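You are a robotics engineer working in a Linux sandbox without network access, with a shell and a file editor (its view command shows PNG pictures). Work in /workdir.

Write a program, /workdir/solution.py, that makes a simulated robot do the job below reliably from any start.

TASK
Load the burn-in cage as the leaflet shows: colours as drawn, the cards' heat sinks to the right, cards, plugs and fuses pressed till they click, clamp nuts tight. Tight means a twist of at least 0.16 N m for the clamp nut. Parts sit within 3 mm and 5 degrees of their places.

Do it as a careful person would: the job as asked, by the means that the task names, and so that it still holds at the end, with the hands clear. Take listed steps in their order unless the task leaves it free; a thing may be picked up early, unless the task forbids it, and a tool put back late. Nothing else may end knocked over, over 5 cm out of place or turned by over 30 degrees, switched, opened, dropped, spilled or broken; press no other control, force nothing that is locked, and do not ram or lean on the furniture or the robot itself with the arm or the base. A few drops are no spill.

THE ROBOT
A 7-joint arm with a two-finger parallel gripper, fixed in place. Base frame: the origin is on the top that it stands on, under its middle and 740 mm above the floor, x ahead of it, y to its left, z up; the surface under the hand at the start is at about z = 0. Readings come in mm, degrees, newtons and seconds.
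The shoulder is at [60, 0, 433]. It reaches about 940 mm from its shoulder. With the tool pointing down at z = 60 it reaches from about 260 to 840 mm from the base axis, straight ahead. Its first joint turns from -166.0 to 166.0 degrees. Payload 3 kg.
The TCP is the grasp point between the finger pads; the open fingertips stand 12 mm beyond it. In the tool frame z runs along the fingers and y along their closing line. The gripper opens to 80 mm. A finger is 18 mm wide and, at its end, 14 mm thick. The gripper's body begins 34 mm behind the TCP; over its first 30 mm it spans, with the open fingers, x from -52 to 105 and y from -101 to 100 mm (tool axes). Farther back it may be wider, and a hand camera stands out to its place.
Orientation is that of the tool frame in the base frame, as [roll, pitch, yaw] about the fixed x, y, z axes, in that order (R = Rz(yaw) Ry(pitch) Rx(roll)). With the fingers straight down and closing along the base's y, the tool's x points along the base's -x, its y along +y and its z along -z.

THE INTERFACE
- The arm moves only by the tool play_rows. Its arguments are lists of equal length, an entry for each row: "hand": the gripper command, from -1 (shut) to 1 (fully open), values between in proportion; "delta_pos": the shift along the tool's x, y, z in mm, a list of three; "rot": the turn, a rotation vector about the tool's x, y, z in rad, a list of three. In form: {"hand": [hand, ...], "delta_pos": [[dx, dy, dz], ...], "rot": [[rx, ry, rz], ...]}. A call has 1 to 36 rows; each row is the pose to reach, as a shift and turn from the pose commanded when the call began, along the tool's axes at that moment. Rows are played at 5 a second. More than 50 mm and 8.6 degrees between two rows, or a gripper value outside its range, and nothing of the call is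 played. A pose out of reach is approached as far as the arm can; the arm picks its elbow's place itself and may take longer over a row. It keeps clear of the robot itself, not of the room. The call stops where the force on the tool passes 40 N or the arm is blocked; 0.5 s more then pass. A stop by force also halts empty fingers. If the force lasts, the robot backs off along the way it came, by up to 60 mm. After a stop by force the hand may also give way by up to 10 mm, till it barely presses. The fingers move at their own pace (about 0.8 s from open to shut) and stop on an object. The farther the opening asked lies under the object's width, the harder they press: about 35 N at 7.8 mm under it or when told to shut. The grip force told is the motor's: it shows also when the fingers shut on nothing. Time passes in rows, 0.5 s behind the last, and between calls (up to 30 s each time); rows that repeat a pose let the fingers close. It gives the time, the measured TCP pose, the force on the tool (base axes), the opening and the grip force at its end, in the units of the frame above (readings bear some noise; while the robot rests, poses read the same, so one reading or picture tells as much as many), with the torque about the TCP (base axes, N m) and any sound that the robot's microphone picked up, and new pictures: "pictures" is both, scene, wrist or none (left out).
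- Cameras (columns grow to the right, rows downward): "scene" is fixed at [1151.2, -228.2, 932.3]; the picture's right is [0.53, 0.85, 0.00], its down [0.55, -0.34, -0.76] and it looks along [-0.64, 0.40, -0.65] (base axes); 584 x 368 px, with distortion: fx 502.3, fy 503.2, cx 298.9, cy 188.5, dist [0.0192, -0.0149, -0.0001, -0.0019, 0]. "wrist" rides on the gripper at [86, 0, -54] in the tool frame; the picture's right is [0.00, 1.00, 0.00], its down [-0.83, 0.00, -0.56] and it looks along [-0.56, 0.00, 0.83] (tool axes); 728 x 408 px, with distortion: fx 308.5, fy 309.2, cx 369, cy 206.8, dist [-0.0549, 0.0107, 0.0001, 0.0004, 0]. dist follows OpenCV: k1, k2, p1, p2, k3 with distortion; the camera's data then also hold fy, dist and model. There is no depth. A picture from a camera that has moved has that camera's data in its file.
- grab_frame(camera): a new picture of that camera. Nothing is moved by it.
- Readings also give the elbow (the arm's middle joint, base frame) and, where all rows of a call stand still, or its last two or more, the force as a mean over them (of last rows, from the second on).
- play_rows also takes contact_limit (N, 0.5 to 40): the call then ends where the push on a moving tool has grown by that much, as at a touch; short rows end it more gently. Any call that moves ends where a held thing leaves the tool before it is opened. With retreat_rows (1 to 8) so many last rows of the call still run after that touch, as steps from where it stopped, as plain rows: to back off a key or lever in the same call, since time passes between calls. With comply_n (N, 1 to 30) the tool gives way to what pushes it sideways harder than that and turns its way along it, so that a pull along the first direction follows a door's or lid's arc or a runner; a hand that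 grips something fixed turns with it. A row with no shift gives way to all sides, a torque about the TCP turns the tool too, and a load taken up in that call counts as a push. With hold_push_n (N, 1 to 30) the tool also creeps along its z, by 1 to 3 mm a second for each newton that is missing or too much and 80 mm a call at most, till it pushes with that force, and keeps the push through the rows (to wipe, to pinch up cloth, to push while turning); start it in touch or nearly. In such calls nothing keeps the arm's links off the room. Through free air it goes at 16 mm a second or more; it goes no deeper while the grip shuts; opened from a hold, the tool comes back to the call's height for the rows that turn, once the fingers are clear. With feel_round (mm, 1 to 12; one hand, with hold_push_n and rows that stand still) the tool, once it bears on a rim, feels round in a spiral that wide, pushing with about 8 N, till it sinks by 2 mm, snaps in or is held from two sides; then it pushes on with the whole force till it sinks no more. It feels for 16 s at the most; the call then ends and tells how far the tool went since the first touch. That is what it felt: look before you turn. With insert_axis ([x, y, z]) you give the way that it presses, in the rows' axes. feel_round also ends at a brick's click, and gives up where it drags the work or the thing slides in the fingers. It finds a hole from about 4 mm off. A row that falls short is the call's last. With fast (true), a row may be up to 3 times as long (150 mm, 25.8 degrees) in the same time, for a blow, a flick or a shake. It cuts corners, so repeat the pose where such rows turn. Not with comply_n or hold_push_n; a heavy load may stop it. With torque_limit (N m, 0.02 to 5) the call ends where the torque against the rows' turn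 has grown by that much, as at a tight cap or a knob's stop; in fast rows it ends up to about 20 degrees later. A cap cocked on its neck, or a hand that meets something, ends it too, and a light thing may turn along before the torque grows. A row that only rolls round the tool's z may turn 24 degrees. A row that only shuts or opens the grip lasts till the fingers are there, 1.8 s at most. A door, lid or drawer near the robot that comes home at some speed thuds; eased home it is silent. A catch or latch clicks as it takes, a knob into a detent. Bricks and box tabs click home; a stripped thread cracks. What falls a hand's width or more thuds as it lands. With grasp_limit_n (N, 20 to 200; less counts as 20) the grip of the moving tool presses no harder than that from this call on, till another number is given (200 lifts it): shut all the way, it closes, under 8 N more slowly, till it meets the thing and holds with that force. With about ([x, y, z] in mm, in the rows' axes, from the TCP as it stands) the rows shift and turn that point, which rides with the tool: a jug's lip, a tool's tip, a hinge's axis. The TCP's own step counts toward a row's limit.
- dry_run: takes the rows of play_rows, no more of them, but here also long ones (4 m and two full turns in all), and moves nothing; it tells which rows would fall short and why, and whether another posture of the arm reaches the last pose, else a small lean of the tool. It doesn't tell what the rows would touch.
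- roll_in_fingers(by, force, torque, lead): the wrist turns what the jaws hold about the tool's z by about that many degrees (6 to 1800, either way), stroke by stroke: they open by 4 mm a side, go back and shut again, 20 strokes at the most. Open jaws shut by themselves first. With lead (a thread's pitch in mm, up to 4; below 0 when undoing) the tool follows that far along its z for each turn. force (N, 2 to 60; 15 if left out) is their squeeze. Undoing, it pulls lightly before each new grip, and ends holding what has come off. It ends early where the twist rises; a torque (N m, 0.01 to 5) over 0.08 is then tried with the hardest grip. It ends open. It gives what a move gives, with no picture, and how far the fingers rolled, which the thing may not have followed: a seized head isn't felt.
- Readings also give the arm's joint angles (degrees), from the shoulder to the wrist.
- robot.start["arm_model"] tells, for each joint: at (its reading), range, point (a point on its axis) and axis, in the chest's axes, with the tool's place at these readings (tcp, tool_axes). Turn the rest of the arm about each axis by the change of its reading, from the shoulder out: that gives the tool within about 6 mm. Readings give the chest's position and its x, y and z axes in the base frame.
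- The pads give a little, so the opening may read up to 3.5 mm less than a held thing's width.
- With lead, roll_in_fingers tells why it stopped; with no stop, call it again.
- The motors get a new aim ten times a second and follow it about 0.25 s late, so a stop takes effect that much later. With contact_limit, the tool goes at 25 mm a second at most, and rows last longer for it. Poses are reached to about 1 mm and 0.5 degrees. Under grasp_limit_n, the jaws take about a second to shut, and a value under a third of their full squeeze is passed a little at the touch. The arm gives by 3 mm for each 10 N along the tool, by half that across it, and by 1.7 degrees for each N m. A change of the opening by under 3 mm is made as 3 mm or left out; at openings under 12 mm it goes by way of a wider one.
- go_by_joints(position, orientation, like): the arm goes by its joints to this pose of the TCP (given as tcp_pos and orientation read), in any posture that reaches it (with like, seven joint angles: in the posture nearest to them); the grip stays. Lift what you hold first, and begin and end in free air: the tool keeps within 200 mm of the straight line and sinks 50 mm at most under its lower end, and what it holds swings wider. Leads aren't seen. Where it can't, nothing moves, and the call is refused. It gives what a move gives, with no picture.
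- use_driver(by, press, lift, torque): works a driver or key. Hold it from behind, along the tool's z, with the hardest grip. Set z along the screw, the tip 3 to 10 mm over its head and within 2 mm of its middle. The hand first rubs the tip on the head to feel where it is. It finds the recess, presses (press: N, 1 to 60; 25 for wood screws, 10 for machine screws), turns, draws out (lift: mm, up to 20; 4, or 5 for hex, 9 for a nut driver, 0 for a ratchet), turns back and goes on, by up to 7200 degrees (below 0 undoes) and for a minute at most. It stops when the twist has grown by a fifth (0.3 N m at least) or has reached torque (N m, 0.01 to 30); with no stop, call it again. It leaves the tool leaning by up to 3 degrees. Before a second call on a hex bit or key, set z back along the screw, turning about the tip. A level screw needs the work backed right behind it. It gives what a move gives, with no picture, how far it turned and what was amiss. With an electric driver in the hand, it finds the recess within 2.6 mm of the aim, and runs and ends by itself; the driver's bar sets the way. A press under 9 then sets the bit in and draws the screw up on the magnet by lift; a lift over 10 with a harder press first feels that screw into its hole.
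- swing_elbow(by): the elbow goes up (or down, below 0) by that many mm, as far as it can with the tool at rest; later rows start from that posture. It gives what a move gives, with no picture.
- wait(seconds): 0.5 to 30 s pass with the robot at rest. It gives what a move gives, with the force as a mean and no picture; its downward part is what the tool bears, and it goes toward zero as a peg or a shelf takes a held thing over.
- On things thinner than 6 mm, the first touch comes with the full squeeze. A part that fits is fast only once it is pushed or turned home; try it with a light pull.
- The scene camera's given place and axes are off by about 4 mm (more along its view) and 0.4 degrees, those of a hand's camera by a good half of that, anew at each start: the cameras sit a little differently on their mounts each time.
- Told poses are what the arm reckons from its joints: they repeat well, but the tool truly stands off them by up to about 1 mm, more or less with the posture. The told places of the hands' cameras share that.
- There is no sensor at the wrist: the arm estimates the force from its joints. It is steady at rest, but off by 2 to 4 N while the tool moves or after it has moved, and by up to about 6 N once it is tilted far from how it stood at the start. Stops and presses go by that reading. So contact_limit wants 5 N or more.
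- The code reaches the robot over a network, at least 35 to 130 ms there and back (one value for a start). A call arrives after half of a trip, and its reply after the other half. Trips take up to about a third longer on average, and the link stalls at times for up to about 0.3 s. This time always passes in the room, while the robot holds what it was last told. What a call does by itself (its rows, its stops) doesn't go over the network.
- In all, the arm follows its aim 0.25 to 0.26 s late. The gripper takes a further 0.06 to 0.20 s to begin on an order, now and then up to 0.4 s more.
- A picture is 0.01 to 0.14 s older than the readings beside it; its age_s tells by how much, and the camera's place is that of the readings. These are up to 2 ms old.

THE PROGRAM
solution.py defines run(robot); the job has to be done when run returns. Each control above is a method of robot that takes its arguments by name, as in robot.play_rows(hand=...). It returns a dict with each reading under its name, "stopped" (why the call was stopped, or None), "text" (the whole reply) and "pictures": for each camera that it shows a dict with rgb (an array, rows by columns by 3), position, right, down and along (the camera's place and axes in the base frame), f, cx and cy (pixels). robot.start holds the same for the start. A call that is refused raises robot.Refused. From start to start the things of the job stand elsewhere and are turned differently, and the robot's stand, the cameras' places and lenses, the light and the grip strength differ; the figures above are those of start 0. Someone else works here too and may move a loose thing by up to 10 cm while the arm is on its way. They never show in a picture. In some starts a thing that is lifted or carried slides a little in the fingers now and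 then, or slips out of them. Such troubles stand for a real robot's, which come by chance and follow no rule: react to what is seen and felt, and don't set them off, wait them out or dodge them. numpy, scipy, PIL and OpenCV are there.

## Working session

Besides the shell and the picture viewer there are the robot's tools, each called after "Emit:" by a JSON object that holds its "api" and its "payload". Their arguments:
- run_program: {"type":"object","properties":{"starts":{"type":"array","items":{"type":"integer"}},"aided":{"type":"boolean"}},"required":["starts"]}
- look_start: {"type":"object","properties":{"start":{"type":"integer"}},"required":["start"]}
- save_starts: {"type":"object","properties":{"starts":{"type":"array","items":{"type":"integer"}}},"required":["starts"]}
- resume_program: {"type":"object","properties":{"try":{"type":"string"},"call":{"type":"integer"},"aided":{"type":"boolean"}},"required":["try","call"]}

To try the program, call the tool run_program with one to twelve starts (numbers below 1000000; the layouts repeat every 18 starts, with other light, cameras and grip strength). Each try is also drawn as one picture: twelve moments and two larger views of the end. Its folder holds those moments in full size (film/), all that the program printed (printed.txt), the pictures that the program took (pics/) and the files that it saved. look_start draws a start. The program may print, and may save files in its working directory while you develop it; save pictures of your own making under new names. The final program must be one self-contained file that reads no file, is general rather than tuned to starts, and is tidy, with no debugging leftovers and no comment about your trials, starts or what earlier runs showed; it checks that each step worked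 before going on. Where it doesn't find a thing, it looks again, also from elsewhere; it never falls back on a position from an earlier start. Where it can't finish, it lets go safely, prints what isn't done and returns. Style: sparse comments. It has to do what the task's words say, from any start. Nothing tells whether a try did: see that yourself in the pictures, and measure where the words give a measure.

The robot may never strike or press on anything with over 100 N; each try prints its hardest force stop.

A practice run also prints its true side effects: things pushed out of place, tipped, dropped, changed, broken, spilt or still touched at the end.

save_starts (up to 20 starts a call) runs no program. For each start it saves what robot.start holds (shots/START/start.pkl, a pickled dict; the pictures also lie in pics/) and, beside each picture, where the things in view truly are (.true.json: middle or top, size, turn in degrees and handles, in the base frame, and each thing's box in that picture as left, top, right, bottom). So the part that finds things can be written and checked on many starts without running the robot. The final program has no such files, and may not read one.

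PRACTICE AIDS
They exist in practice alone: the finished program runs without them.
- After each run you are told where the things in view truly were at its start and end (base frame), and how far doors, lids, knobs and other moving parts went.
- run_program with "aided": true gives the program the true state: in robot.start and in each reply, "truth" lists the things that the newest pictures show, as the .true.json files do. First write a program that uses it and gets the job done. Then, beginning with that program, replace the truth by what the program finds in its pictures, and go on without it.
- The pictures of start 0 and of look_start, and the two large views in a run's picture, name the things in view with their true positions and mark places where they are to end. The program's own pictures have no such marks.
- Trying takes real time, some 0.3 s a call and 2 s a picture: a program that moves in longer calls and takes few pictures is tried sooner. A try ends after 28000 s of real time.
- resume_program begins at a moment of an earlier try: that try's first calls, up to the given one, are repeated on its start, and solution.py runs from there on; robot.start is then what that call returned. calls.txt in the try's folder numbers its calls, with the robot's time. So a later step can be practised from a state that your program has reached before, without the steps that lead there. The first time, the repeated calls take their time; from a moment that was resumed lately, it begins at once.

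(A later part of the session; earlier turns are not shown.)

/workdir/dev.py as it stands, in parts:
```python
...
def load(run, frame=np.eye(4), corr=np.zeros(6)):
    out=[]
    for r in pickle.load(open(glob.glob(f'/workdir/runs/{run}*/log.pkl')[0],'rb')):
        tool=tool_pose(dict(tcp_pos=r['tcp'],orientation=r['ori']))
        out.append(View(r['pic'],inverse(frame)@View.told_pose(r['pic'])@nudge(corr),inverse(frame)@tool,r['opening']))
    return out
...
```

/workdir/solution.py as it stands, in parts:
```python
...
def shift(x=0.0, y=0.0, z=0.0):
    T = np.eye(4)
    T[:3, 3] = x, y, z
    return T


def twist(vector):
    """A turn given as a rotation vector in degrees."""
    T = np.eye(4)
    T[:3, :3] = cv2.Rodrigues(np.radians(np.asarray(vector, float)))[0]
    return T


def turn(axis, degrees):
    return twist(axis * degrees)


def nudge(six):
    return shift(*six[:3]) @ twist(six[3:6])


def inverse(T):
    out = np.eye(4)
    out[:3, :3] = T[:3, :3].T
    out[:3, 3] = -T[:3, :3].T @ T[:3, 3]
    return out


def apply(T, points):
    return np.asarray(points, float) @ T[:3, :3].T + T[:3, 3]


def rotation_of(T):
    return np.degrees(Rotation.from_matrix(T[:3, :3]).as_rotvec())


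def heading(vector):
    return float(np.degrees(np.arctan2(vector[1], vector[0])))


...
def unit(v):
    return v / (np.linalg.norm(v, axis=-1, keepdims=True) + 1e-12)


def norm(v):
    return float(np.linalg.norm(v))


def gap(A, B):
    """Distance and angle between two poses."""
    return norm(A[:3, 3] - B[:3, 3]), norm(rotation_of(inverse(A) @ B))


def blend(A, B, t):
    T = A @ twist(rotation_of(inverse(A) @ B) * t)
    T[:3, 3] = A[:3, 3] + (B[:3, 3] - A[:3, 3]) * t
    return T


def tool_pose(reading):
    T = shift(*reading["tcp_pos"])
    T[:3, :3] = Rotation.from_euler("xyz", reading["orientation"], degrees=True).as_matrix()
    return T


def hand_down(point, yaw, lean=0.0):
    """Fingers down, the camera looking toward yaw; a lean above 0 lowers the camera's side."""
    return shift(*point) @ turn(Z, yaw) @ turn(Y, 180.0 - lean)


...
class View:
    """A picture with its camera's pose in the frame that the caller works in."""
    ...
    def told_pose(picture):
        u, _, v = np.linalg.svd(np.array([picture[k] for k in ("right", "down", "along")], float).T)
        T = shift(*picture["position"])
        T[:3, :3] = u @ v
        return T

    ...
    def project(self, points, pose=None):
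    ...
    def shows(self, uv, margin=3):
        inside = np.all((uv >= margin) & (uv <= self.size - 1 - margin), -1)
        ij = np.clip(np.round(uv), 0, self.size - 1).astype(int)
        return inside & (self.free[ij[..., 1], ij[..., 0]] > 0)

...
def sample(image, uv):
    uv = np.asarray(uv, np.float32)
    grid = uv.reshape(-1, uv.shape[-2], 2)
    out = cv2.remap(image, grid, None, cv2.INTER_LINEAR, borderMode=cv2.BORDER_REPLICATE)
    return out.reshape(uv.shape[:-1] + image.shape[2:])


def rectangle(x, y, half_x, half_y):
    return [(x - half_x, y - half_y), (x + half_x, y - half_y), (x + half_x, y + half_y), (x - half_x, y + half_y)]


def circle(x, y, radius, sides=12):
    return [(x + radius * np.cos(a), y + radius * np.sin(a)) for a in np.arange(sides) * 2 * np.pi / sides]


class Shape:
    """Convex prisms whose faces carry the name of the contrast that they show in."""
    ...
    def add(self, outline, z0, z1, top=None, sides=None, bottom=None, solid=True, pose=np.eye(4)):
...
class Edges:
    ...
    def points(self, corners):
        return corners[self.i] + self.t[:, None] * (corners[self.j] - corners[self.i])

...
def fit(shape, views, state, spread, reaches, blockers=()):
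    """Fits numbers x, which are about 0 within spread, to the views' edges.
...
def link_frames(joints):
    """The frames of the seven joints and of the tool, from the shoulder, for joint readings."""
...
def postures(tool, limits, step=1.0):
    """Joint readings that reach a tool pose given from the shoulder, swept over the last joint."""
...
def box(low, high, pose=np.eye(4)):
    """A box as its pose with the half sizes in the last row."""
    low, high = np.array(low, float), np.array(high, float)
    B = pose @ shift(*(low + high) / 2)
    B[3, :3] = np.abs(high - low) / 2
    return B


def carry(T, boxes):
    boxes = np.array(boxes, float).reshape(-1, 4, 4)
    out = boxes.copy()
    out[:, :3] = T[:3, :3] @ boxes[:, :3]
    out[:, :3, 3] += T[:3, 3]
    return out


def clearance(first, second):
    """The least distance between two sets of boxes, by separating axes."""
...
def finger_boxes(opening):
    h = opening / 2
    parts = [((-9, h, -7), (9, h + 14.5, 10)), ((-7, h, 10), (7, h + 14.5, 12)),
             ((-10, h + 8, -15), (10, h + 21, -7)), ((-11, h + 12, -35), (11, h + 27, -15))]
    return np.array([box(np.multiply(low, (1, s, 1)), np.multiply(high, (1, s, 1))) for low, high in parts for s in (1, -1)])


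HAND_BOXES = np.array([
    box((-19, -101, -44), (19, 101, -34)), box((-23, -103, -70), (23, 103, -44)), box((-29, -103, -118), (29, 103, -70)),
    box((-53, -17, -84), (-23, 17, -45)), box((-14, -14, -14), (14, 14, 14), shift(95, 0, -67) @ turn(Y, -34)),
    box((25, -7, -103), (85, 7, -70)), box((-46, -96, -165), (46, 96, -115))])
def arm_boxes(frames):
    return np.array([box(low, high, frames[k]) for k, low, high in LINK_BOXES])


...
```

View /workdir/v/a.png

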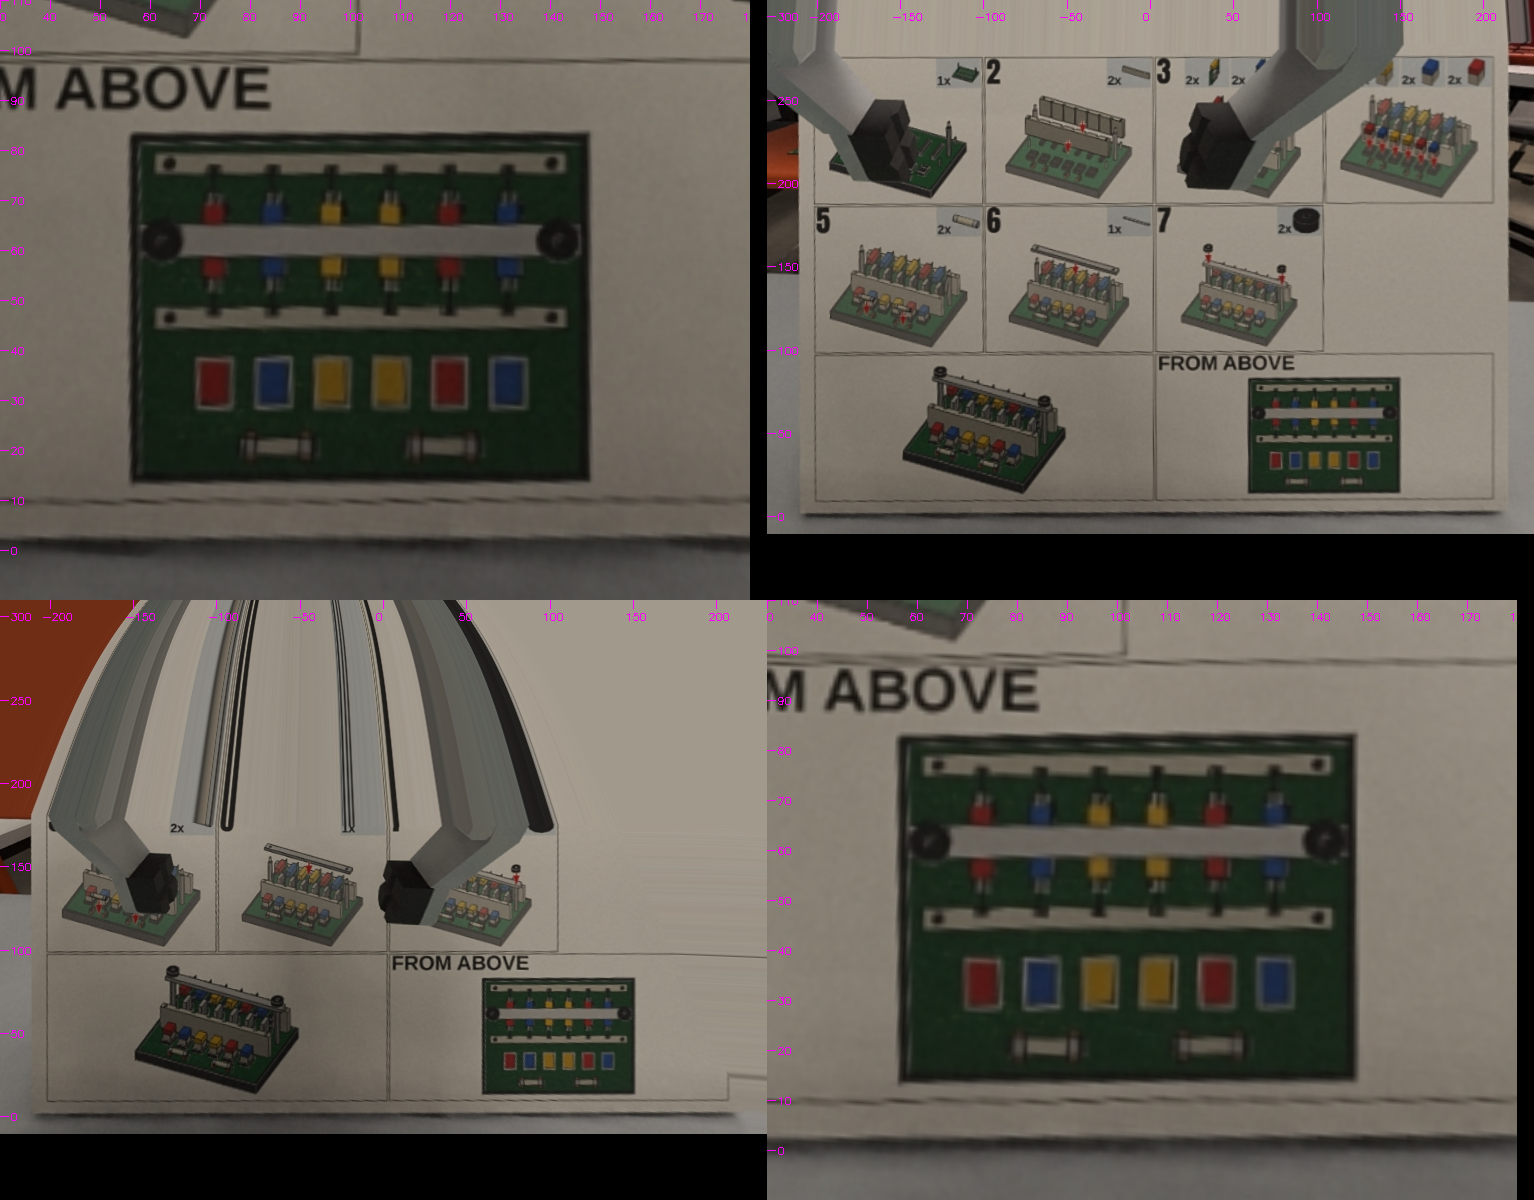

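```bash
cd /workdir && cat > src/d_kit.py <<'E'


# ---------------------------------------------------------------- the kit

COLOURS = ("red", "yellow", "blue")
SLOTS = 32.0 * (np.arange(6) - 2.5)
MAT = (-390.0, 390.0, -110.0, 190.0)
MAT_Z, BOARD_Z, SOCKET_Z, PIN_Z, STUD_Z = 8.0, 32.4, 41.3, 53.0, 131.0
CARD_Y, PLUG_Y, FUSE_Y, GUIDE_YS = 37.0, -40.0, -75.0, (-5.0, 79.0)
FUSE_XS, POST_XS = (-45.3, 45.3), (-108.0, 108.0)

BOARD = Shape().add(rectangle(0, 0, 123, 93), MAT_Z, 31).add(rectangle(0, 0, 120, 90), 30, BOARD_Z, "green")
for _x in SLOTS:
    BOARD.add(rectangle(_x, PLUG_Y, 10.4, 14.4), BOARD_Z, SOCKET_Z, "dark", "dark")
    BOARD.add(rectangle(_x, CARD_Y, 4.5, 26.9), BOARD_Z, SOCKET_Z, "dark", "dark")
for _x in POST_XS:
    BOARD.add(circle(_x, CARD_Y, 6.5, 6), BOARD_Z, STUD_Z)

KIT_BOXES = np.array(
    [box((-1500, -1500, -100), (1500, 1500, 0)), box((MAT[0], MAT[2], 0), (MAT[1], MAT[3], MAT_Z)),
     box((-124, -94, 0), (124, 94, BOARD_Z)), box((-91, -55, 0), (91, -25, SOCKET_Z)), box((-85, 10, 0), (85, 64, SOCKET_Z))]
    + [box((x - 23, FUSE_Y - 8.5, 0), (x + 23, FUSE_Y + 8.5, SOCKET_Z)) for x in FUSE_XS]
    + [box((x - 7, CARD_Y - 7, 0), (x + 7, CARD_Y + 7, 114)) for x in POST_XS]
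    + [box((x - 3, CARD_Y - 3, 0), (x + 3, CARD_Y + 3, STUD_Z)) for x in POST_XS]
    + [box((x - 3, y - 3, 0), (x + 3, y + 3, PIN_Z)) for x in (-104, 104) for y in GUIDE_YS])

# The robot's plate and the pole on it, and its foot and column, in the base frame.
STAND_BOXES = np.array([box((-208, -128, 60), (153, 223, 101)), box((-198, 120, 100), (-110, 210, 125)),
                        box((-186, 133, 100), (-122, 197, 1100))])
TRUNK_BOXES = np.array([box((-100, -100, 100), (135, 100, 240)), box((-10, -75, 240), (130, 75, 490))])


def ground(point):
    return MAT_Z if MAT[0] <= point[0] <= MAT[1] and MAT[2] <= point[1] <= MAT[3] else 0.0


def leaflet_boxes(sheet, half_width=215.0, front=3.0):
    """The leaflet on its stand; the sheet's frame has x along its foot and y up its face."""
    return np.array([box((-half_width, 0, -150), (half_width, 302, front), sheet)])
E
cat > src/e_arm.py <<'E'


# ---------------------------------------------------------------- moving the arm

class Trouble(Exception):
    """A step did not work out."""


class Arm:
    """Moves the tool in the kit frame and keeps the hand and the links off known things."""

    def __init__(self, robot):
        self.robot, self.reading = robot, robot.start
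        model = robot.start["arm_model"]
        self.limits = np.array(model["range"], float)
        self.shoulder_in_base = shift(*np.add(robot.start["chest position"], model["point"][0]))
        self.base, self.aim = np.eye(4), tool_pose(robot.start)
        self.mount = shift(86, 0, -54) @ twist((-26.8, -26.8, 87.1))
        self.width = 80.0
        self.fixtures, self.parts = {}, []
        self.held, self.hold = None, None

    def move_frame(self, origin):
        self.base, self.aim = inverse(origin) @ self.base, inverse(origin) @ self.aim

    @property
    def pose(self):
        return self.base @ tool_pose(self.reading)

    @property
    def joints(self):
        return np.array(self.reading["joint angles"], float)

    @property
    def shoulder(self):
        return self.base @ self.shoulder_in_base

    def heard(self, *sounds):
        lines = [line for line in self.reading["text"].splitlines() if line.startswith("heard")]
        return any(sound in line for line in lines for sound in sounds)

    # -- what is free

    def obstacles(self, without=None):
        groups = [carry(self.base, STAND_BOXES), *self.fixtures.values()]
        groups += [carry(p.pose, p.kind.boxes) for p in self.parts if p is not without and p is not self.held]
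        return np.concatenate(groups)

    def hand_boxes(self, tool):
        groups = [HAND_BOXES, finger_boxes(self.reading["opening"])]
        if self.held:
            groups.append(carry(inverse(self.hold), self.held.kind.boxes))
        return carry(tool, np.concatenate(groups))

    def room_at(self, joints, obstacles):
        frames = [self.shoulder @ f for f in link_frames(joints)]
        hand = clearance(self.hand_boxes(frames[-1]), np.concatenate([obstacles, carry(self.base, TRUNK_BOXES)]))
        return min(hand, clearance(arm_boxes(frames), obstacles))

    def posture(self, tool, near=None):
        """The best joint angles for a tool pose and how awkward they are, or None."""
        Q = postures(inverse(self.shoulder) @ tool, self.limits, 2.0)
        margins = np.minimum(Q - self.limits[:, 0], self.limits[:, 1] - Q)
        margins[:, 3] = np.minimum(3 * margins[:, 3], Q[:, 3] - 35)
        keep = (margins.min(1) > 4) & (np.abs(Q[:, 2]) < 75)
        if not keep.any():
            return None
        Q, margins = Q[keep], margins[keep]
        awkward = np.sum(np.clip(1 - margins / 20, 0, None) ** 2, 1) * 4 + (Q[:, 2] / 25) ** 2 + (Q[:, 4] / 90) ** 2
        best = np.argmin(awkward + (0 if near is None else np.sum(((Q - near) / 30) ** 2, 1)))
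        return Q[best], float(awkward[best])

    # -- straight moves

    def play(self, poses, **options):
        rows = [inverse(self.aim) @ p for p in poses]
        start = self.aim
        self.reading = self.robot.play_rows(
            hand=[float(np.clip(self.width / 40 - 1, -1, 1))] * len(rows), delta_pos=[r[:3, 3].tolist() for r in rows],
            rot=[np.radians(rotation_of(r)).tolist() for r in rows], **options)
        why, self.aim = self.reading["stopped"], poses[-1]
        way = poses[-1][:3, 3] - start[:3, 3]
        if why and "row's line" in why and norm(way) > 0.5:
            self.aim = blend(start, poses[-1], (self.pose[:3, 3] - start[:3, 3]) @ way / (way @ way))
        elif why or {"hold_push_n", "comply_n"} & set(options):
            self.aim = self.pose
        return not why

    def line(self, goal, step=25.0, rest=1, **options):
        """Goes straight to a pose; tells whether it got there without a stop."""
        distance, angle = gap(self.aim, goal)
        count = int(np.ceil(max(min(distance / step, 36 - rest), distance / 45, angle / 6, 1)))
        if count + rest > 36:
            return self.line(blend(self.aim, goal, 0.5), step, 0, **options) and self.line(goal, step, rest, **options)
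        return self.play([blend(self.aim, goal, (k + 1) / count) for k in range(count)] + [goal] * rest, **options)

    def grip(self, width, **options):
        self.width = width
        self.play([self.aim], **options)
        return self.reading["opening"]

    # -- long moves

    def path_is_free(self, a, b, obstacles, margin):
        ends = min(self.room_at(q, obstacles) for q in (a, b))
        steps = np.linspace(0, 1, int(np.abs(b - a).max() / 3) + 3)[1:-1]
        return all(self.room_at(a + (b - a) * t, obstacles) >= min(margin, ends - 1) for t in steps)

    def raised(self, joints, height):
        if not height:
            return joints
        tool = self.shoulder @ link_frames(joints)[-1]
        inward = unit((self.shoulder[:3, 3] - tool[:3, 3]) * (1, 1, 0))
        for sideways in (0, 0.3, -0.3, -0.6):
            found = self.posture(shift(*(Z + sideways * inward) * height) @ tool, joints)
            if found and np.abs(found[0] - joints).max() < 60:
                return found[0]
        return None

    def route(self, goal):
        """Postures that lead to the goal's, by way of higher ones where that is needed."""
        start, obstacles = self.joints, self.obstacles()
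        heights = sorted(itertools.product((0, 50, 110, 190, 280), repeat=2), key=sum)
        ups = {h: self.raised(start, h) for h in {pair[0] for pair in heights}}
        downs = {h: self.raised(goal, h) for h in ups}
        for margin, (up, down) in itertools.product((25, 12), heights):
            if ups[up] is None or downs[down] is None:
                continue
            nodes = [start] + [ups[up]] * bool(up) + [downs[down]] * bool(down) + [goal]
            if all(self.room_at(q, obstacles) >= margin for q in nodes[1:-1]) and all(
                    self.path_is_free(a, b, obstacles, margin) for a, b in zip(nodes, nodes[1:])):
                return nodes
        raise Trouble("no free way for the arm")

    def swing(self, a, b, goal=None):
        """Moves by the joints, in pieces over which the tool goes almost straight."""
        first, middle, last = (self.shoulder @ link_frames(q)[-1] for q in (a, (a + b) / 2, b))
        if norm(middle[:3, 3] - (first[:3, 3] + last[:3, 3]) / 2) < 20 and np.abs(b - a).max() < 120:
            goal = last if goal is None else goal
            T = inverse(self.base) @ goal
            angles = Rotation.from_matrix(T[:3, :3]).as_euler("xyz", degrees=True)
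            try:
                self.reading = self.robot.go_by_joints(position=T[:3, 3].tolist(), orientation=angles.tolist(), like=b.tolist())
            except self.robot.Refused:
                if np.abs(b - a).max() < 15:
                    raise Trouble("a move was refused") from None
            else:
                self.aim = self.pose if self.reading["stopped"] else goal
                if self.reading["stopped"]:
                    raise Trouble("a move was stopped")
                return
        self.swing(a, (a + b) / 2)
        self.swing((a + b) / 2, b, goal)

    def travel(self, goal, near=None):
        found = self.posture(goal, near)
        if not found:
            raise Trouble("a place is out of reach")
        nodes = self.route(found[0])
        for a, b in zip(nodes, nodes[1:]):
            self.swing(a, b, goal if b is nodes[-1] else None)

    # -- pictures

    def look(self):
        self.play([self.aim], pictures="wrist")
        return View(self.reading["pictures"]["wrist"], self.pose @ self.mount, self.pose, self.reading["opening"])

    def look_at(self, point, distance, yaws=range(0, 360, 30), leans=(-30, -15, 0), fussy=lambda tool: 0.0):
        """Points the hand's camera at a place from the handiest of these sides and takes a picture."""
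        obstacles, options = self.obstacles(), []
        for yaw, (rank, lean) in itertools.product(yaws, enumerate(leans)):
            tool = hand_down((0, 0, 0), yaw, lean)
            tool = shift(*(point - apply(tool @ self.mount, distance * Z))) @ tool
            found = self.posture(tool)
            if found:
                options.append((found[1] + rank + np.abs(found[0] - self.joints).max() / 60 + fussy(tool), tool, found[0]))
        for _, tool, joints in sorted(options, key=lambda option: option[0]):
            if self.room_at(joints, obstacles) > 25:
                self.travel(tool, joints)
                return self.look()
        return None
E
cat > src/f_find.py <<'E'


# ---------------------------------------------------------------- finding the board and the leaflet

def level_grid(window, step, z):
    xs, ys = np.meshgrid(np.arange(window[0], window[1], step), np.arange(window[2], window[3], step))
    return np.stack([xs, ys, np.full(xs.shape, float(z))], -1)


def vote(views, points, picture_of):
    """The mean of a grey picture over the views that show these points, and their number."""
    total, count = np.zeros(points.shape[:-1], np.float32), np.zeros(points.shape[:-1], np.float32)
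    for view in views:
        uv = view.project(points)
        shown = view.shows(uv) & ((points - view.pose[:3, 3]) @ view.pose[:3, 2] > 20)
        total += sample(picture_of(view), uv) * shown
        count += shown
    return total / np.maximum(count, 1), count


def greenness(view):
    red, green, blue = np.moveaxis(cv2.GaussianBlur(view.rgb, (0, 0), 1.0), -1, 0)
    return (green - (red + blue) / 2) / (green + 8)


def find_board(views, centre, span, step):
    """The board's rough pose, from the dark green of the board on the light green of the mat."""
    window = (centre[0] - span, centre[0] + span, centre[1] - span, centre[1] + span)
    layers = []
    for z, low, high, (x0, x1, y0, y1) in ((MAT_Z, 0.04, 0.13, MAT), (BOARD_Z, 0.25, 0.4, (-120, 120, -90, 90))):
        seen, _ = vote(views, level_grid(window, step, z), lambda v: np.clip((greenness(v) - low) / (high - low), 0, 1) * 2 - 1)
        layers.append((seen, np.array([(x0, y0), (x1, y0), (x1, y1), (x0, y1)])))
    half, best = int(480 / step), (-np.inf, None)
    for yaw in np.arange(0, 360, 3.0):
        score = 0
        for seen, corners in layers:
            stencil = np.zeros((2 * half + 1, 2 * half + 1), np.float32)
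            for border, value in ((30, -1), (0, 1)):
                outline = (corners + border * np.sign(corners)) @ turn(Z, yaw)[:2, :2].T / step + half
                cv2.fillConvexPoly(stencil, np.round(outline * 16).astype(np.int32), value, shift=4)
            score = score + cv2.filter2D(seen, -1, stencil / np.abs(stencil).sum(), borderType=cv2.BORDER_CONSTANT)
        _, top, _, (i, j) = cv2.minMaxLoc(score)
        if top > best[0]:
            best = top, shift(window[0] + i * step, window[2] + j * step) @ turn(Z, yaw)
    return best


def fit_board(views, spread, reaches, blockers=(), mount_spread=None):
    """The board's pose near the frame's origin and, if asked, the error of the camera's mount."""
    spread = list(spread) + list(mount_spread or [])

    def state(x):
        error = nudge(x[6:]) if mount_spread else np.eye(4)
        return apply(nudge(x), BOARD.corners), [v.pose @ error for v in views]

    x, share = fit(BOARD, views, state, spread, reaches, blockers)
    return nudge(x), nudge(x[6:]) if mount_spread else None, share


def locate_kit(arm):
    """Moves the working frame onto the board and calibrates the hand's camera on it."""
    def reframe(origin, views):
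        arm.move_frame(origin)
        for view in views:
            view.pose = inverse(origin) @ view.pose
            view.tool = None if view.tool is None else inverse(origin) @ view.tool

    arm.fixtures = {"unknown": np.array([box((-2000, -2000, -100), (2000, 2000, 240))])}
    views = []
    for bearing in (None, 0, 45, -45, 90, -90):
        if bearing is not None:
            view = arm.look_at(apply(arm.base @ turn(Z, bearing), 480 * X), 470, leans=(-15, 0))
            views += [view] if view else []
        picture = arm.robot.grab_frame(camera="scene")["pictures"]["scene"]
        score, origin = find_board(views + [View(picture, arm.base @ View.told_pose(picture))], apply(arm.base, 200 * X), 1000, 6.0)
        if score < 0.5:
            continue
        reframe(origin, views)
        view = arm.look_at(BOARD_Z * Z, 380, leans=(-15, 0, -30))
        if view:
            views.append(view)
            reframe(find_board([view], (0, 0), 500, 4.0)[1], views)
            origin, _, share = fit_board([view], (10, 10, 3, 0.01, 0.01, 3), (12, 9, 6, 4, 3, 2))
            if share > 0.45:
                break
    else:
        raise Trouble("the cage's board was not found")
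    reframe(shift(*origin[:2, 3]) @ turn(Z, heading(origin[:, 0])), views)
    sheet = shift(0, 200) @ turn(X, 60)
    arm.fixtures = {"kit": KIT_BOXES, "unknown": np.array([box((-520, -260, 0), (520, 240, 120))]),
                    "leaflet": leaflet_boxes(sheet, 310, 15)}
    views = views[-1:]
    first = heading(-views[0].tool[:, 0])
    for offset, distance, leans in ((90, 250, (-30, -15)), (180, 290, (0, -15)), (270, 250, (-30, -15)), (0, 270, (10, 0))):
        view = arm.look_at(BOARD_Z * Z, distance, first + offset + np.array([0, -25, 25]), leans)
        views += [view] if view else []
    origin, error, share = fit_board(views, (5, 5, 0.3, 0.01, 0.01, 2), (12, 9, 7, 5, 4, 3, 2, 2), mount_spread=(4, 4, 4, 1, 1, 1))
    if share < 0.5 or len(views) < 3:
        raise Trouble("the hand's camera could not be calibrated")
    arm.mount = arm.mount @ error
    for view in views:
        view.pose = view.pose @ error
    reframe(shift(*origin[:2, 3]) @ turn(Z, heading(origin[:, 0])), views)
    return views
E
cat > hook.py <<'E'


import pickle as _pickle, time as _time
np.set_printoptions(suppress=True, precision=2, linewidth=220)
class _Spy:
    def __init__(s, robot):
        s._r, s.Refused, s.start, s.log = robot, robot.Refused, dict(robot.start), []
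        if 'arm_model' not in s.start:
            s.start['arm_model'] = dict(range=[[-164.0, 164.0], [-99.0, 99.0], [-164.0, 164.0], [6.0, 174.0], [-164.0, 164.0], [-33.0, 179.0], [-209.0, 119.0]], point=[[60., 0, 0]])
        s.log.append(('start', {}, s._lean(s.start))); s.f = open('trace.txt', 'w'); s.arm = None
    def _lean(s, r):
        r = dict(r); r['pictures'] = {k: {a: (cv2.imencode('.png', b)[1] if a == 'rgb' else b) for a, b in p.items()} for k, p in (r.get('pictures') or {}).items()}
        return r
    def __getattr__(s, name):
        def call(**kw):
            try: r = getattr(s._r, name)(**kw)
            except s.Refused as e:
                s.log.append((name, kw, str(e))); print(len(s.log) - 1, name, 'REFUSED', e, file=s.f, flush=True); raise
            s.log.append((name, kw, s._lean(r)))
            if 'tcp_pos' in r:
                P = (s.arm.base if s.arm else np.eye(4)) @ tool_pose(r)
                extra = [l for l in r['text'].split('\n') if not l.startswith(('chest', 'elbow', 'joints allow', 'tcp_pos', 'orientation', 'time', 'contact_force', 'torque', 'opening', 'grip_force', 'joint angles', 'mean force', 'pictures', 'truth'))]
                opts = {k: v for k, v in kw.items() if k not in ('hand', 'delta_pos', 'rot', 'position', 'orientation', 'like')}
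                print(len(s.log) - 1, name[:4], f"t{r['time']:.0f}", P[:3, 3].round(1), 'F', np.round((s.arm.base[:3, :3] if s.arm else np.eye(3)) @ r['contact_force'], 0), 'o', r['opening'], 'q', np.round(r['joint angles']).astype(int), opts or '', '; '.join(extra)[:260], file=s.f, flush=True)
            return r
        return call
    def note(s, *a):
        print('#', *a, file=s.f, flush=True)
def note(*a):
    if _SPY: _SPY.note(*a)
_SPY = None
_Arm_init = Arm.__init__
def _init(self, robot):
    _Arm_init(self, robot)
    if isinstance(robot, _Spy): robot.arm = self
Arm.__init__ = _init
_run = run
def run(robot):
    global _SPY
    _SPY = _Spy(robot); t = _time.process_time()
    try: _run(_SPY)
    finally:
        _SPY.f.close(); _pickle.dump(_SPY.log, open('log.pkl', 'wb')); print('calls', len(_SPY.log), 'cpu', round(_time.process_time() - t))
E
cat > t1.py <<'E'

def run(robot):
    arm = Arm(robot)
    views = locate_kit(arm)
    print('kit', inverse(arm.base)[:3,3], heading(inverse(arm.base)[:,0]), 'mount', arm.mount[:3,3], len(views))
    for v in views: print(fit_board([v],(2,2,2,.01,.01,1),(3,2,2))[0][:3,3], fit_board([v],(2,2,2,.01,.01,1),(3,2,2))[2])
    for p in ((-300,-20),(-290,130),(-120,150),(60,215),(200,150),(350,130),(400,-70),(270,-110),(170,-60)):
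        v=arm.look_at(np.array([*p,15.]),250, fussy=lambda T: 3*abs(T[1,1]) )
        print(p, v is not None)
    import pickle; pickle.dump((arm.base,arm.mount),open('cal.pkl','wb'))
E
python3 - <<'E'
from dev import *
kits=pickle.load(open('kits.pkl','rb'))
for s in range(18):
    st=pickle.load(open(f'shots/{s}/start.pkl','rb')); p=st['pictures']['scene']
    t=time.time(); sc,T=find_board([View(p,View.told_pose(p))],(200,0),1000,6.)
    E=inverse(kits[s])@T
    print(s,round(sc,2),E[:2,3],round(heading(E[:,0]),1),round(time.time()-t,1))
E
cat src/*.py t1.py hook.py > solution.py
```

```text
0 1.32 [-4.5  3.5] 0.0 1.4
1 1.09 [ 3.5 -2.5] 0.0 1.3
2 1.48 [-0.5 -4.5] 0.0 1.4
3 1.33 [ 9.5 -8.5] 0.0 1.3
4 1.29 [1.5 9.5] 0.0 1.3
5 1.4 [-6.5 19.5] -0.0 1.3
6 1.17 [3.5 3.5] 0.0 1.2
7 1.21 [7.5 3.5] 0.0 1.3
8 1.44 [-0.5  1.5] 0.0 1.3
9 0.92 [-10.72   6.7 ] 0.0 1.3
10 1.36 [ 3.5 -2.5] 0.0 1.3
11 1.26 [  9.79 -10.98] -0.0 1.3
12 1.33 [-4.5  3.5] 0.0 1.3
13 1.23 [-8.5  9.5] 0.0 1.3
14 1.19 [ 3.5 -6.5] 0.0 1.3
15 1.18 [-8.5  5.5] -0.0 1.3
16 1.24 [-0.5 -4.5] 0.0 1.3
17 1.25 [-2.5 -2.5] 0.0 1.3
```

Emit:
{"api": "run_program", "payload": {"starts": [0,1,2,9,11,14]}}

```text
start 0: the program ran to its end; ended at 53 s after 32 calls; force stops 0; side effects: none; picture: runs/007_start0/film.png
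truly, at the start (base frame, mm): card guide middle [-3.0, 383.0, 33.0], turned 0.0 degrees; card guide middle [-3.0, 439.0, 33.0], turned -180.0 degrees; hold-down bar middle [515.0, 357.0, 20.0], turned 0.0 degrees; red driver card middle [10.0, 305.0, 50.0], turned 0.0 degrees; red load plug middle [480.0, 215.0, 23.0], turned 0.0 degrees; blue driver card middle [-98.0, 305.0, 50.0], turned 0.0 degrees; blue load plug middle [530.0, 277.0, 23.0], turned 0.0 degrees; yellow driver card middle [46.0, 305.0, 50.0], turned 0.0 degrees; yellow load plug middle [436.0, 236.0, 16.0], turned 0.0 degrees; yellow driver card middle [-62.0, 305.0, 50.0], turned 0.0 degrees; yellow load plug middle [480.0, 277.0, 23.0], turned 0.0 degrees; red driver card middle [82.0, 305.0, 50.0], turned 0.0 degrees; red load plug middle [416.0, 282.0, 16.0], turned 19.0 degrees; blue driver card middle [-26.0, 305.0, 50.0], turned 0.0 degrees; blue load plug middle [495.0, 158.0, 8.0], turned -44.0 degrees; cartridge fuse middle [617.0, 158.0, 5.0], turned 50.0 degrees
truly, at the end (base frame, mm): card guide middle [-3.0, 383.0, 33.0], turned 0.0 degrees; card guide middle [-3.0, 439.0, 33.0], turned -180.0 degrees; hold-down bar middle [515.0, 357.0, 20.0], turned 0.0 degrees; red driver card middle [10.0, 305.0, 50.0], turned 0.0 degrees; red load plug middle [480.0, 215.0, 23.0], turned 0.0 degrees; blue driver card middle [-98.0, 305.0, 50.0], turned 0.0 degrees; blue load plug middle [530.0, 277.0, 23.0], turned 0.0 degrees; yellow driver card middle [46.0, 305.0, 50.0], turned 0.0 degrees; yellow load plug middle [436.0, 236.0, 16.0], turned 0.0 degrees; yellow driver card middle [-62.0, 305.0, 50.0], turned 0.0 degrees; yellow load plug middle [480.0, 277.0, 23.0], turned 0.0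 degrees; red driver card middle [82.0, 305.0, 50.0], turned 0.0 degrees; red load plug middle [416.0, 282.0, 16.0], turned 19.0 degrees; blue driver card middle [-26.0, 305.0, 50.0], turned 0.0 degrees; blue load plug middle [495.0, 158.0, 8.0], turned -44.0 degrees; cartridge fuse middle [617.0, 158.0, 5.0], turned 50.0 degrees
kit [254.62 286.47   0.  ] 0.0067703201971821055 mount [ 85.08  -1.38 -55.55] 5
[ 0.05 -0.03 -0.99] 0.9420289855072463
[ 0.06  0.09 -0.49] 0.9629629629629629
[-0.03  0.02 -0.99] 0.9958592132505176
[ 0.   -0.02 -0.58] 0.9678571428571429
[ 0.07 -0.06 -1.05] 0.9770554493307839
(-300, -20) True
(-290, 130) True
(-120, 150) True
(60, 215) True
(200, 150) True
(350, 130) True
(400, -70) True
(270, -110) True
(170, -60) True
calls 33 cpu 5

start 1: the program ran to its end; ended at 47 s after 33 calls; force stops 0; side effects: none; picture: runs/007_start1/film.png
truly, at the start (base frame, mm): card guide middle [97.0, 383.0, 33.0], turned 0.0 degrees; card guide middle [97.0, 439.0, 33.0], turned 180.0 degrees; hold-down bar middle [615.0, 357.0, 20.0], turned 0.0 degrees; red driver card middle [110.0, 305.0, 50.0], turned 0.0 degrees; red load plug middle [585.0, 191.0, 16.0], turned -130.0 degrees; blue driver card middle [2.0, 305.0, 50.0], turned 0.0 degrees; blue load plug middle [643.0, 270.0, 16.0], turned -142.0 degrees; yellow driver card middle [146.0, 305.0, 50.0], turned 0.0 degrees; yellow load plug middle [542.0, 195.0, 16.0], turned 116.0 degrees; yellow driver card middle [38.0, 305.0, 50.0], turned 0.0 degrees; yellow load plug middle [594.0, 319.0, 16.0], turned -91.0 degrees; red driver card middle [182.0, 305.0, 50.0], turned 0.0 degrees; red load plug middle [530.0, 277.0, 23.0], turned 0.0 degrees; blue driver card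 middle [74.0, 305.0, 50.0], turned 0.0 degrees; blue load plug middle [630.0, 215.0, 23.0], turned 0.0 degrees; cartridge fuse middle [728.0, 186.0, 13.0], turned 132.0 degrees
truly, at the end (base frame, mm): card guide middle [97.0, 383.0, 33.0], turned 0.0 degrees; card guide middle [97.0, 439.0, 33.0], turned 180.0 degrees; hold-down bar middle [615.0, 357.0, 20.0], turned 0.0 degrees; red driver card middle [110.0, 305.0, 50.0], turned 0.0 degrees; red load plug middle [585.0, 191.0, 16.0], turned -130.0 degrees; blue driver card middle [2.0, 305.0, 50.0], turned 0.0 degrees; blue load plug middle [643.0, 270.0, 16.0], turned -142.0 degrees; yellow driver card middle [146.0, 305.0, 50.0], turned 0.0 degrees; yellow load plug middle [542.0, 195.0, 16.0], turned 116.0 degrees; yellow driver card middle [38.0, 305.0, 50.0], turned 0.0 degrees; yellow load plug middle [594.0, 319.0, 16.0], turned -91.0 degrees; red driver card middle [182.0, 305.0, 50.0], turned 0.0 degrees; red load plug middle [530.0, 277.0, 23.0], turned 0.0 degrees; blue driver card middle [74.0, 305.0, 50.0], turned 0.0 degrees; blue load plug middle [630.0, 215.0, 23.0], turned 0.0 degrees; cartridge fuse middle [728.0, 186.0, 13.0], turned 132.0 degrees
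kit [355.08 286.74   0.  ] -0.041455862359540664 mount [ 87.43  -0.27 -51.95] 5
[-0.25 -0.06 -0.83] 0.9571428571428572
[ 0.15 -0.06 -0.84] 0.9574468085106383
[ 0.    0.15 -0.52] 0.9817073170731707
[ 0.11 -0.04 -0.63] 0.9647266313932981
[-0.08  0.1  -0.97] 0.9367816091954023
(-300, -20) True
(-290, 130) True
(-120, 150) True
(60, 215) True
(200, 150) True
(350, 130) True
(400, -70) True
(270, -110) True
(170, -60) True
calls 34 cpu 5

start 2: the program ran to its end; ended at 57 s after 33 calls; force stops 0; side effects: none; picture: runs/007_start2/film.png
truly, at the start (base frame, mm): card guide middle [753.0, 267.0, 33.0], turned 180.0 degrees; card guide middle [753.0, 211.0, 33.0], turned 0.0 degrees; hold-down bar middle [235.0, 293.0, 20.0], turned -180.0 degrees; red driver card middle [740.0, 345.0, 50.0], turned -180.0 degrees; red load plug middle [270.0, 435.0, 23.0], turned -180.0 degrees; blue driver card middle [848.0, 345.0, 50.0], turned -180.0 degrees; blue load plug middle [219.0, 327.0, 16.0], turned 160.0 degrees; yellow driver card middle [704.0, 345.0, 50.0], turned -180.0 degrees; yellow load plug middle [307.0, 486.0, 13.0], turned 90.0 degrees; yellow driver card middle [812.0, 345.0, 50.0], turned -180.0 degrees; yellow load plug middle [251.0, 350.0, 16.0], turned 169.0 degrees; red driver card middle [668.0, 345.0, 50.0], turned -180.0 degrees; red load plug middle [317.0, 330.0, 16.0], turned 116.0 degrees; blue driver card middle [776.0, 345.0, 50.0], turned -180.0 degrees; blue load plug middle [226.0, 456.0, 16.0], turned 52.0 degrees; cartridge fuse middle [85.0, 449.0, 5.0], turned 87.0 degrees
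truly, at the end (base frame, mm): card guide middle [753.0, 267.0, 33.0], turned 180.0 degrees; card guide middle [753.0, 211.0, 33.0], turned 0.0 degrees; hold-down bar middle [235.0, 293.0, 20.0], turned -180.0 degrees; red driver card middle [740.0, 345.0, 50.0], turned -180.0 degrees; red load plug middle [270.0, 435.0, 23.0], turned -180.0 degrees; blue driver card middle [848.0, 345.0, 50.0], turned -180.0 degrees; blue load plug middle [219.0, 327.0, 16.0], turned 160.0 degrees; yellow driver card middle [704.0, 345.0, 50.0], turned -180.0 degrees; yellow load plug middle [307.0, 486.0, 13.0], turned 90.0 degrees; yellow driver card middle [812.0, 345.0, 50.0], turned -180.0 degrees; yellow load plug middle [251.0, 350.0, 16.0], turned 169.0 degrees; red driver card middle [668.0, 345.0, 50.0], turned -180.0 degrees; red load plug middle [317.0, 330.0, 16.0], turned 116.0 degrees; blue driver card middle [776.0, 345.0, 50.0], turned -180.0 degrees; blue load plug middle [226.0, 456.0, 16.0], turned 52.0 degrees; cartridge fuse middle [85.0, 449.0, 5.0], turned 87.0 degrees
kit [495.02 363.72   0.  ] -179.7264935098879 mount [ 85.25   2.81 -54.14] 5
[-0.1   0.05 -0.39] 0.9927536231884058
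[ 0.09 -0.05 -0.19] 0.9629629629629629
[-0.18 -0.29 -0.28] 0.9812108559498957
[0.01 0.19 0.12] 0.9701230228471002
[-0.06  0.03 -0.24] 0.9204081632653062
(-300, -20) True
(-290, 130) True
(-120, 150) True
(60, 215) True
(200, 150) True
(350, 130) True
(400, -70) True
(270, -110) True
(170, -60) True
calls 34 cpu 5

start 9: the program ran to its end; ended at 54 s after 34 calls; force stops 0; side effects: none; picture: runs/007_start9/film.png
truly, at the start (base frame, mm): card guide middle [721.0, -344.0, 33.0], turned 135.0 degrees; card guide middle [682.0, -383.0, 33.0], turned -45.0 degrees; hold-down bar middle [373.0, 41.0, 20.0], turned 135.0 degrees; red driver card middle [767.0, -280.0, 50.0], turned 135.0 degrees; red load plug middle [487.0, 97.0, 16.0], turned 96.0 degrees; blue driver card middle [844.0, -356.0, 50.0], turned 135.0 degrees; blue load plug middle [419.0, 108.0, 23.0], turned 135.0 degrees; yellow driver card middle [742.0, -254.0, 50.0], turned 135.0 degrees; yellow load plug middle [523.0, 70.0, 16.0], turned 69.0 degrees; yellow driver card middle [818.0, -330.0, 50.0], turned 135.0 degrees; yellow load plug middle [455.0, 73.0, 23.0], turned 135.0 degrees; red driver card middle [717.0, -229.0, 50.0], turned 135.0 degrees; red load plug middle [490.0, 37.0, 23.0], turned 135.0 degrees; blue driver card middle [793.0, -305.0, 50.0], turned 135.0 degrees; blue load plug middle [465.0, 175.0, 16.0], turned -48.0 degrees; cartridge fuse middle [413.0, 245.0, 13.0], turned 49.0 degrees
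truly, at the end (base frame, mm): card guide middle [721.0, -344.0, 33.0], turned 135.0 degrees; card guide middle [682.0, -383.0, 33.0], turned -45.0 degrees; hold-down bar middle [373.0, 41.0, 20.0], turned 135.0 degrees; red driver card middle [767.0, -280.0, 50.0], turned 135.0 degrees; red load plug middle [487.0, 97.0, 16.0], turned 96.0 degrees; blue driver card middle [844.0, -356.0, 50.0], turned 135.0 degrees; blue load plug middle [419.0, 108.0, 23.0], turned 135.0 degrees; yellow driver card middle [742.0, -254.0, 50.0], turned 135.0 degrees; yellow load plug middle [523.0, 70.0, 16.0], turned 69.0 degrees; yellow driver card middle [818.0, -330.0, 50.0], turned 135.0 degrees; yellow load plug middle [455.0, 73.0, 23.0], turned 135.0 degrees; red driver card middle [717.0, -229.0, 50.0], turned 135.0 degrees; red load plug middle [490.0, 37.0, 23.0], turned 135.0 degrees; blue driver card middle [793.0, -305.0, 50.0], turned 135.0 degrees; blue load plug middle [465.0, 175.0, 16.0], turned -48.0 degrees; cartridge fuse middle [413.0, 245.0, 13.0], turned 49.0 degrees
kit [607.35 -93.78   0.  ] 135.0158580306651 mount [ 87.66  -0.29 -51.82] 5
[ 0.05 -0.1  -0.28] 0.95
[0.01 0.08 0.04] 0.9854280510018215
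[ 0.07 -0.14 -0.01] 0.9653767820773931
[-0.1   0.08  0.18] 0.9611992945326279
[-0.04 -0.05 -0.2 ] 0.9326732673267327
(-300, -20) True
(-290, 130) True
(-120, 150) True
(60, 215) True
(200, 150) True
(350, 130) True
(400, -70) True
(270, -110) True
(170, -60) True
calls 35 cpu 6

start 11: the program ran to its end; ended at 56 s after 36 calls; force stops 0; side effects: none; picture: runs/007_start11/film.png
truly, at the start (base frame, mm): card guide middle [269.0, 273.0, 33.0], turned -45.0 degrees; card guide middle [308.0, 313.0, 33.0], turned 135.0 degrees; hold-down bar middle [617.0, -112.0, 20.0], turned -45.0 degrees; red driver card middle [222.0, 209.0, 50.0], turned -45.0 degrees; red load plug middle [438.0, -212.0, 12.0], turned -135.0 degrees; blue driver card middle [146.0, 285.0, 50.0], turned -45.0 degrees; blue load plug middle [571.0, -179.0, 23.0], turned -45.0 degrees; yellow driver card middle [248.0, 183.0, 50.0], turned -45.0 degrees; yellow load plug middle [445.0, -151.0, 16.0], turned -8.0 degrees; yellow driver card middle [172.0, 260.0, 50.0], turned -45.0 degrees; yellow load plug middle [535.0, -143.0, 23.0], turned -45.0 degrees; red driver card middle [273.0, 158.0, 50.0], turned -45.0 degrees; red load plug middle [501.0, -76.0, 16.0], turned -87.0 degrees; blue driver card middle [197.0, 234.0, 50.0], turned -45.0 degrees; blue load plug middle [489.0, -265.0, 8.0], turned -56.0 degrees; cartridge fuse middle [646.0, -304.0, 5.0], turned 7.0 degrees
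truly, at the end (base frame, mm): card guide middle [269.0, 273.0, 33.0], turned -45.0 degrees; card guide middle [308.0, 313.0, 33.0], turned 135.0 degrees; hold-down bar middle [617.0, -112.0, 20.0], turned -45.0 degrees; red driver card middle [222.0, 209.0, 50.0], turned -45.0 degrees; red load plug middle [438.0, -212.0, 12.0], turned -135.0 degrees; blue driver card middle [146.0, 285.0, 50.0], turned -45.0 degrees; blue load plug middle [571.0, -179.0, 23.0], turned -45.0 degrees; yellow driver card middle [248.0, 183.0, 50.0], turned -45.0 degrees; yellow load plug middle [445.0, -151.0, 16.0], turned -8.0 degrees; yellow driver card middle [172.0, 260.0, 50.0], turned -45.0 degrees; yellow load plug middle [535.0, -143.0, 23.0], turned -45.0 degrees; red driver card middle [273.0, 158.0, 50.0], turned -45.0 degrees; red load plug middle [501.0, -76.0, 16.0], turned -87.0 degrees; blue driver card middle [197.0, 234.0, 50.0], turned -45.0 degrees; blue load plug middle [489.0, -265.0, 8.0], turned -56.0 degrees; cartridge fuse middle [646.0, -304.0, 5.0], turned 7.0 degrees
kit [383.36  22.75   0.  ] -45.20510757311931 mount [ 85.03   1.37 -52.95] 5
[ 0.05 -0.07 -0.  ] 0.9952038369304557
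[-0.02  0.05  0.36] 0.9710144927536232
[-0.03 -0.01  0.22] 0.9817813765182186
[0.04 0.08 0.13] 0.9577464788732394
[-0.01 -0.13  0.2 ] 0.9004065040650406
(-300, -20) True
(-290, 130) True
(-120, 150) True
(60, 215) True
(200, 150) True
(350, 130) True
(400, -70) True
(270, -110) True
(170, -60) True
calls 37 cpu 6

start 14: the program ran to its end; ended at 53 s after 35 calls; force stops 0; side effects: none; picture: runs/007_start14/film.png
truly, at the start (base frame, mm): card guide middle [703.0, 217.0, 33.0], turned 180.0 degrees; card guide middle [703.0, 161.0, 33.0], turned 0.0 degrees; hold-down bar middle [185.0, 243.0, 20.0], turned -180.0 degrees; red driver card middle [690.0, 295.0, 50.0], turned -180.0 degrees; red load plug middle [193.0, 381.0, 16.0], turned 63.0 degrees; blue driver card middle [798.0, 295.0, 50.0], turned -180.0 degrees; blue load plug middle [170.0, 323.0, 23.0], turned -180.0 degrees; yellow driver card middle [654.0, 295.0, 50.0], turned -180.0 degrees; yellow load plug middle [291.0, 372.0, 16.0], turned 77.0 degrees; yellow driver card middle [762.0, 295.0, 50.0], turned -180.0 degrees; yellow load plug middle [210.0, 300.0, 16.0], turned -166.0 degrees; red driver card middle [618.0, 295.0, 50.0], turned -180.0 degrees; red load plug middle [270.0, 323.0, 23.0], turned -180.0 degrees; blue driver card middle [726.0, 295.0, 50.0], turned -180.0 degrees; blue load plug middle [174.0, 433.0, 13.0], turned 90.0 degrees; cartridge fuse middle [143.0, 362.0, 13.0], turned 93.0 degrees
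truly, at the end (base frame, mm): card guide middle [703.0, 217.0, 33.0], turned 180.0 degrees; card guide middle [703.0, 161.0, 33.0], turned 0.0 degrees; hold-down bar middle [185.0, 243.0, 20.0], turned -180.0 degrees; red driver card middle [690.0, 295.0, 50.0], turned -180.0 degrees; red load plug middle [193.0, 381.0, 16.0], turned 63.0 degrees; blue driver card middle [798.0, 295.0, 50.0], turned -180.0 degrees; blue load plug middle [170.0, 323.0, 23.0], turned -180.0 degrees; yellow driver card middle [654.0, 295.0, 50.0], turned -180.0 degrees; yellow load plug middle [291.0, 372.0, 16.0], turned 77.0 degrees; yellow driver card middle [762.0, 295.0, 50.0], turned -180.0 degrees; yellow load plug middle [210.0, 300.0, 16.0], turned -166.0 degrees; red driver card middle [618.0, 295.0, 50.0], turned -180.0 degrees; red load plug middle [270.0, 323.0, 23.0], turned -180.0 degrees; blue driver card middle [726.0, 295.0, 50.0], turned -180.0 degrees; blue load plug middle [174.0, 433.0, 13.0], turned 90.0 degrees; cartridge fuse middle [143.0, 362.0, 13.0], turned 93.0 degrees
kit [445.29 312.43   0.  ] -179.98562056286144 mount [ 86.45  -1.24 -54.19] 5
[-0.18 -0.12 -1.01] 0.9368932038834952
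[ 0.04 -0.13 -0.4 ] 0.9647887323943662
[-0.06  0.07 -0.69] 0.9815573770491803
[ 0.04  0.51 -0.4 ] 0.9450354609929078
[ 0.09 -0.29 -0.36] 0.9637826961770624
(-300, -20) True
(-290, 130) True
(-120, 150) True
(60, 215) True
(200, 150) True
(350, 130) True
(400, -70) True
(270, -110) True
(170, -60) True
calls 36 cpu 5
```

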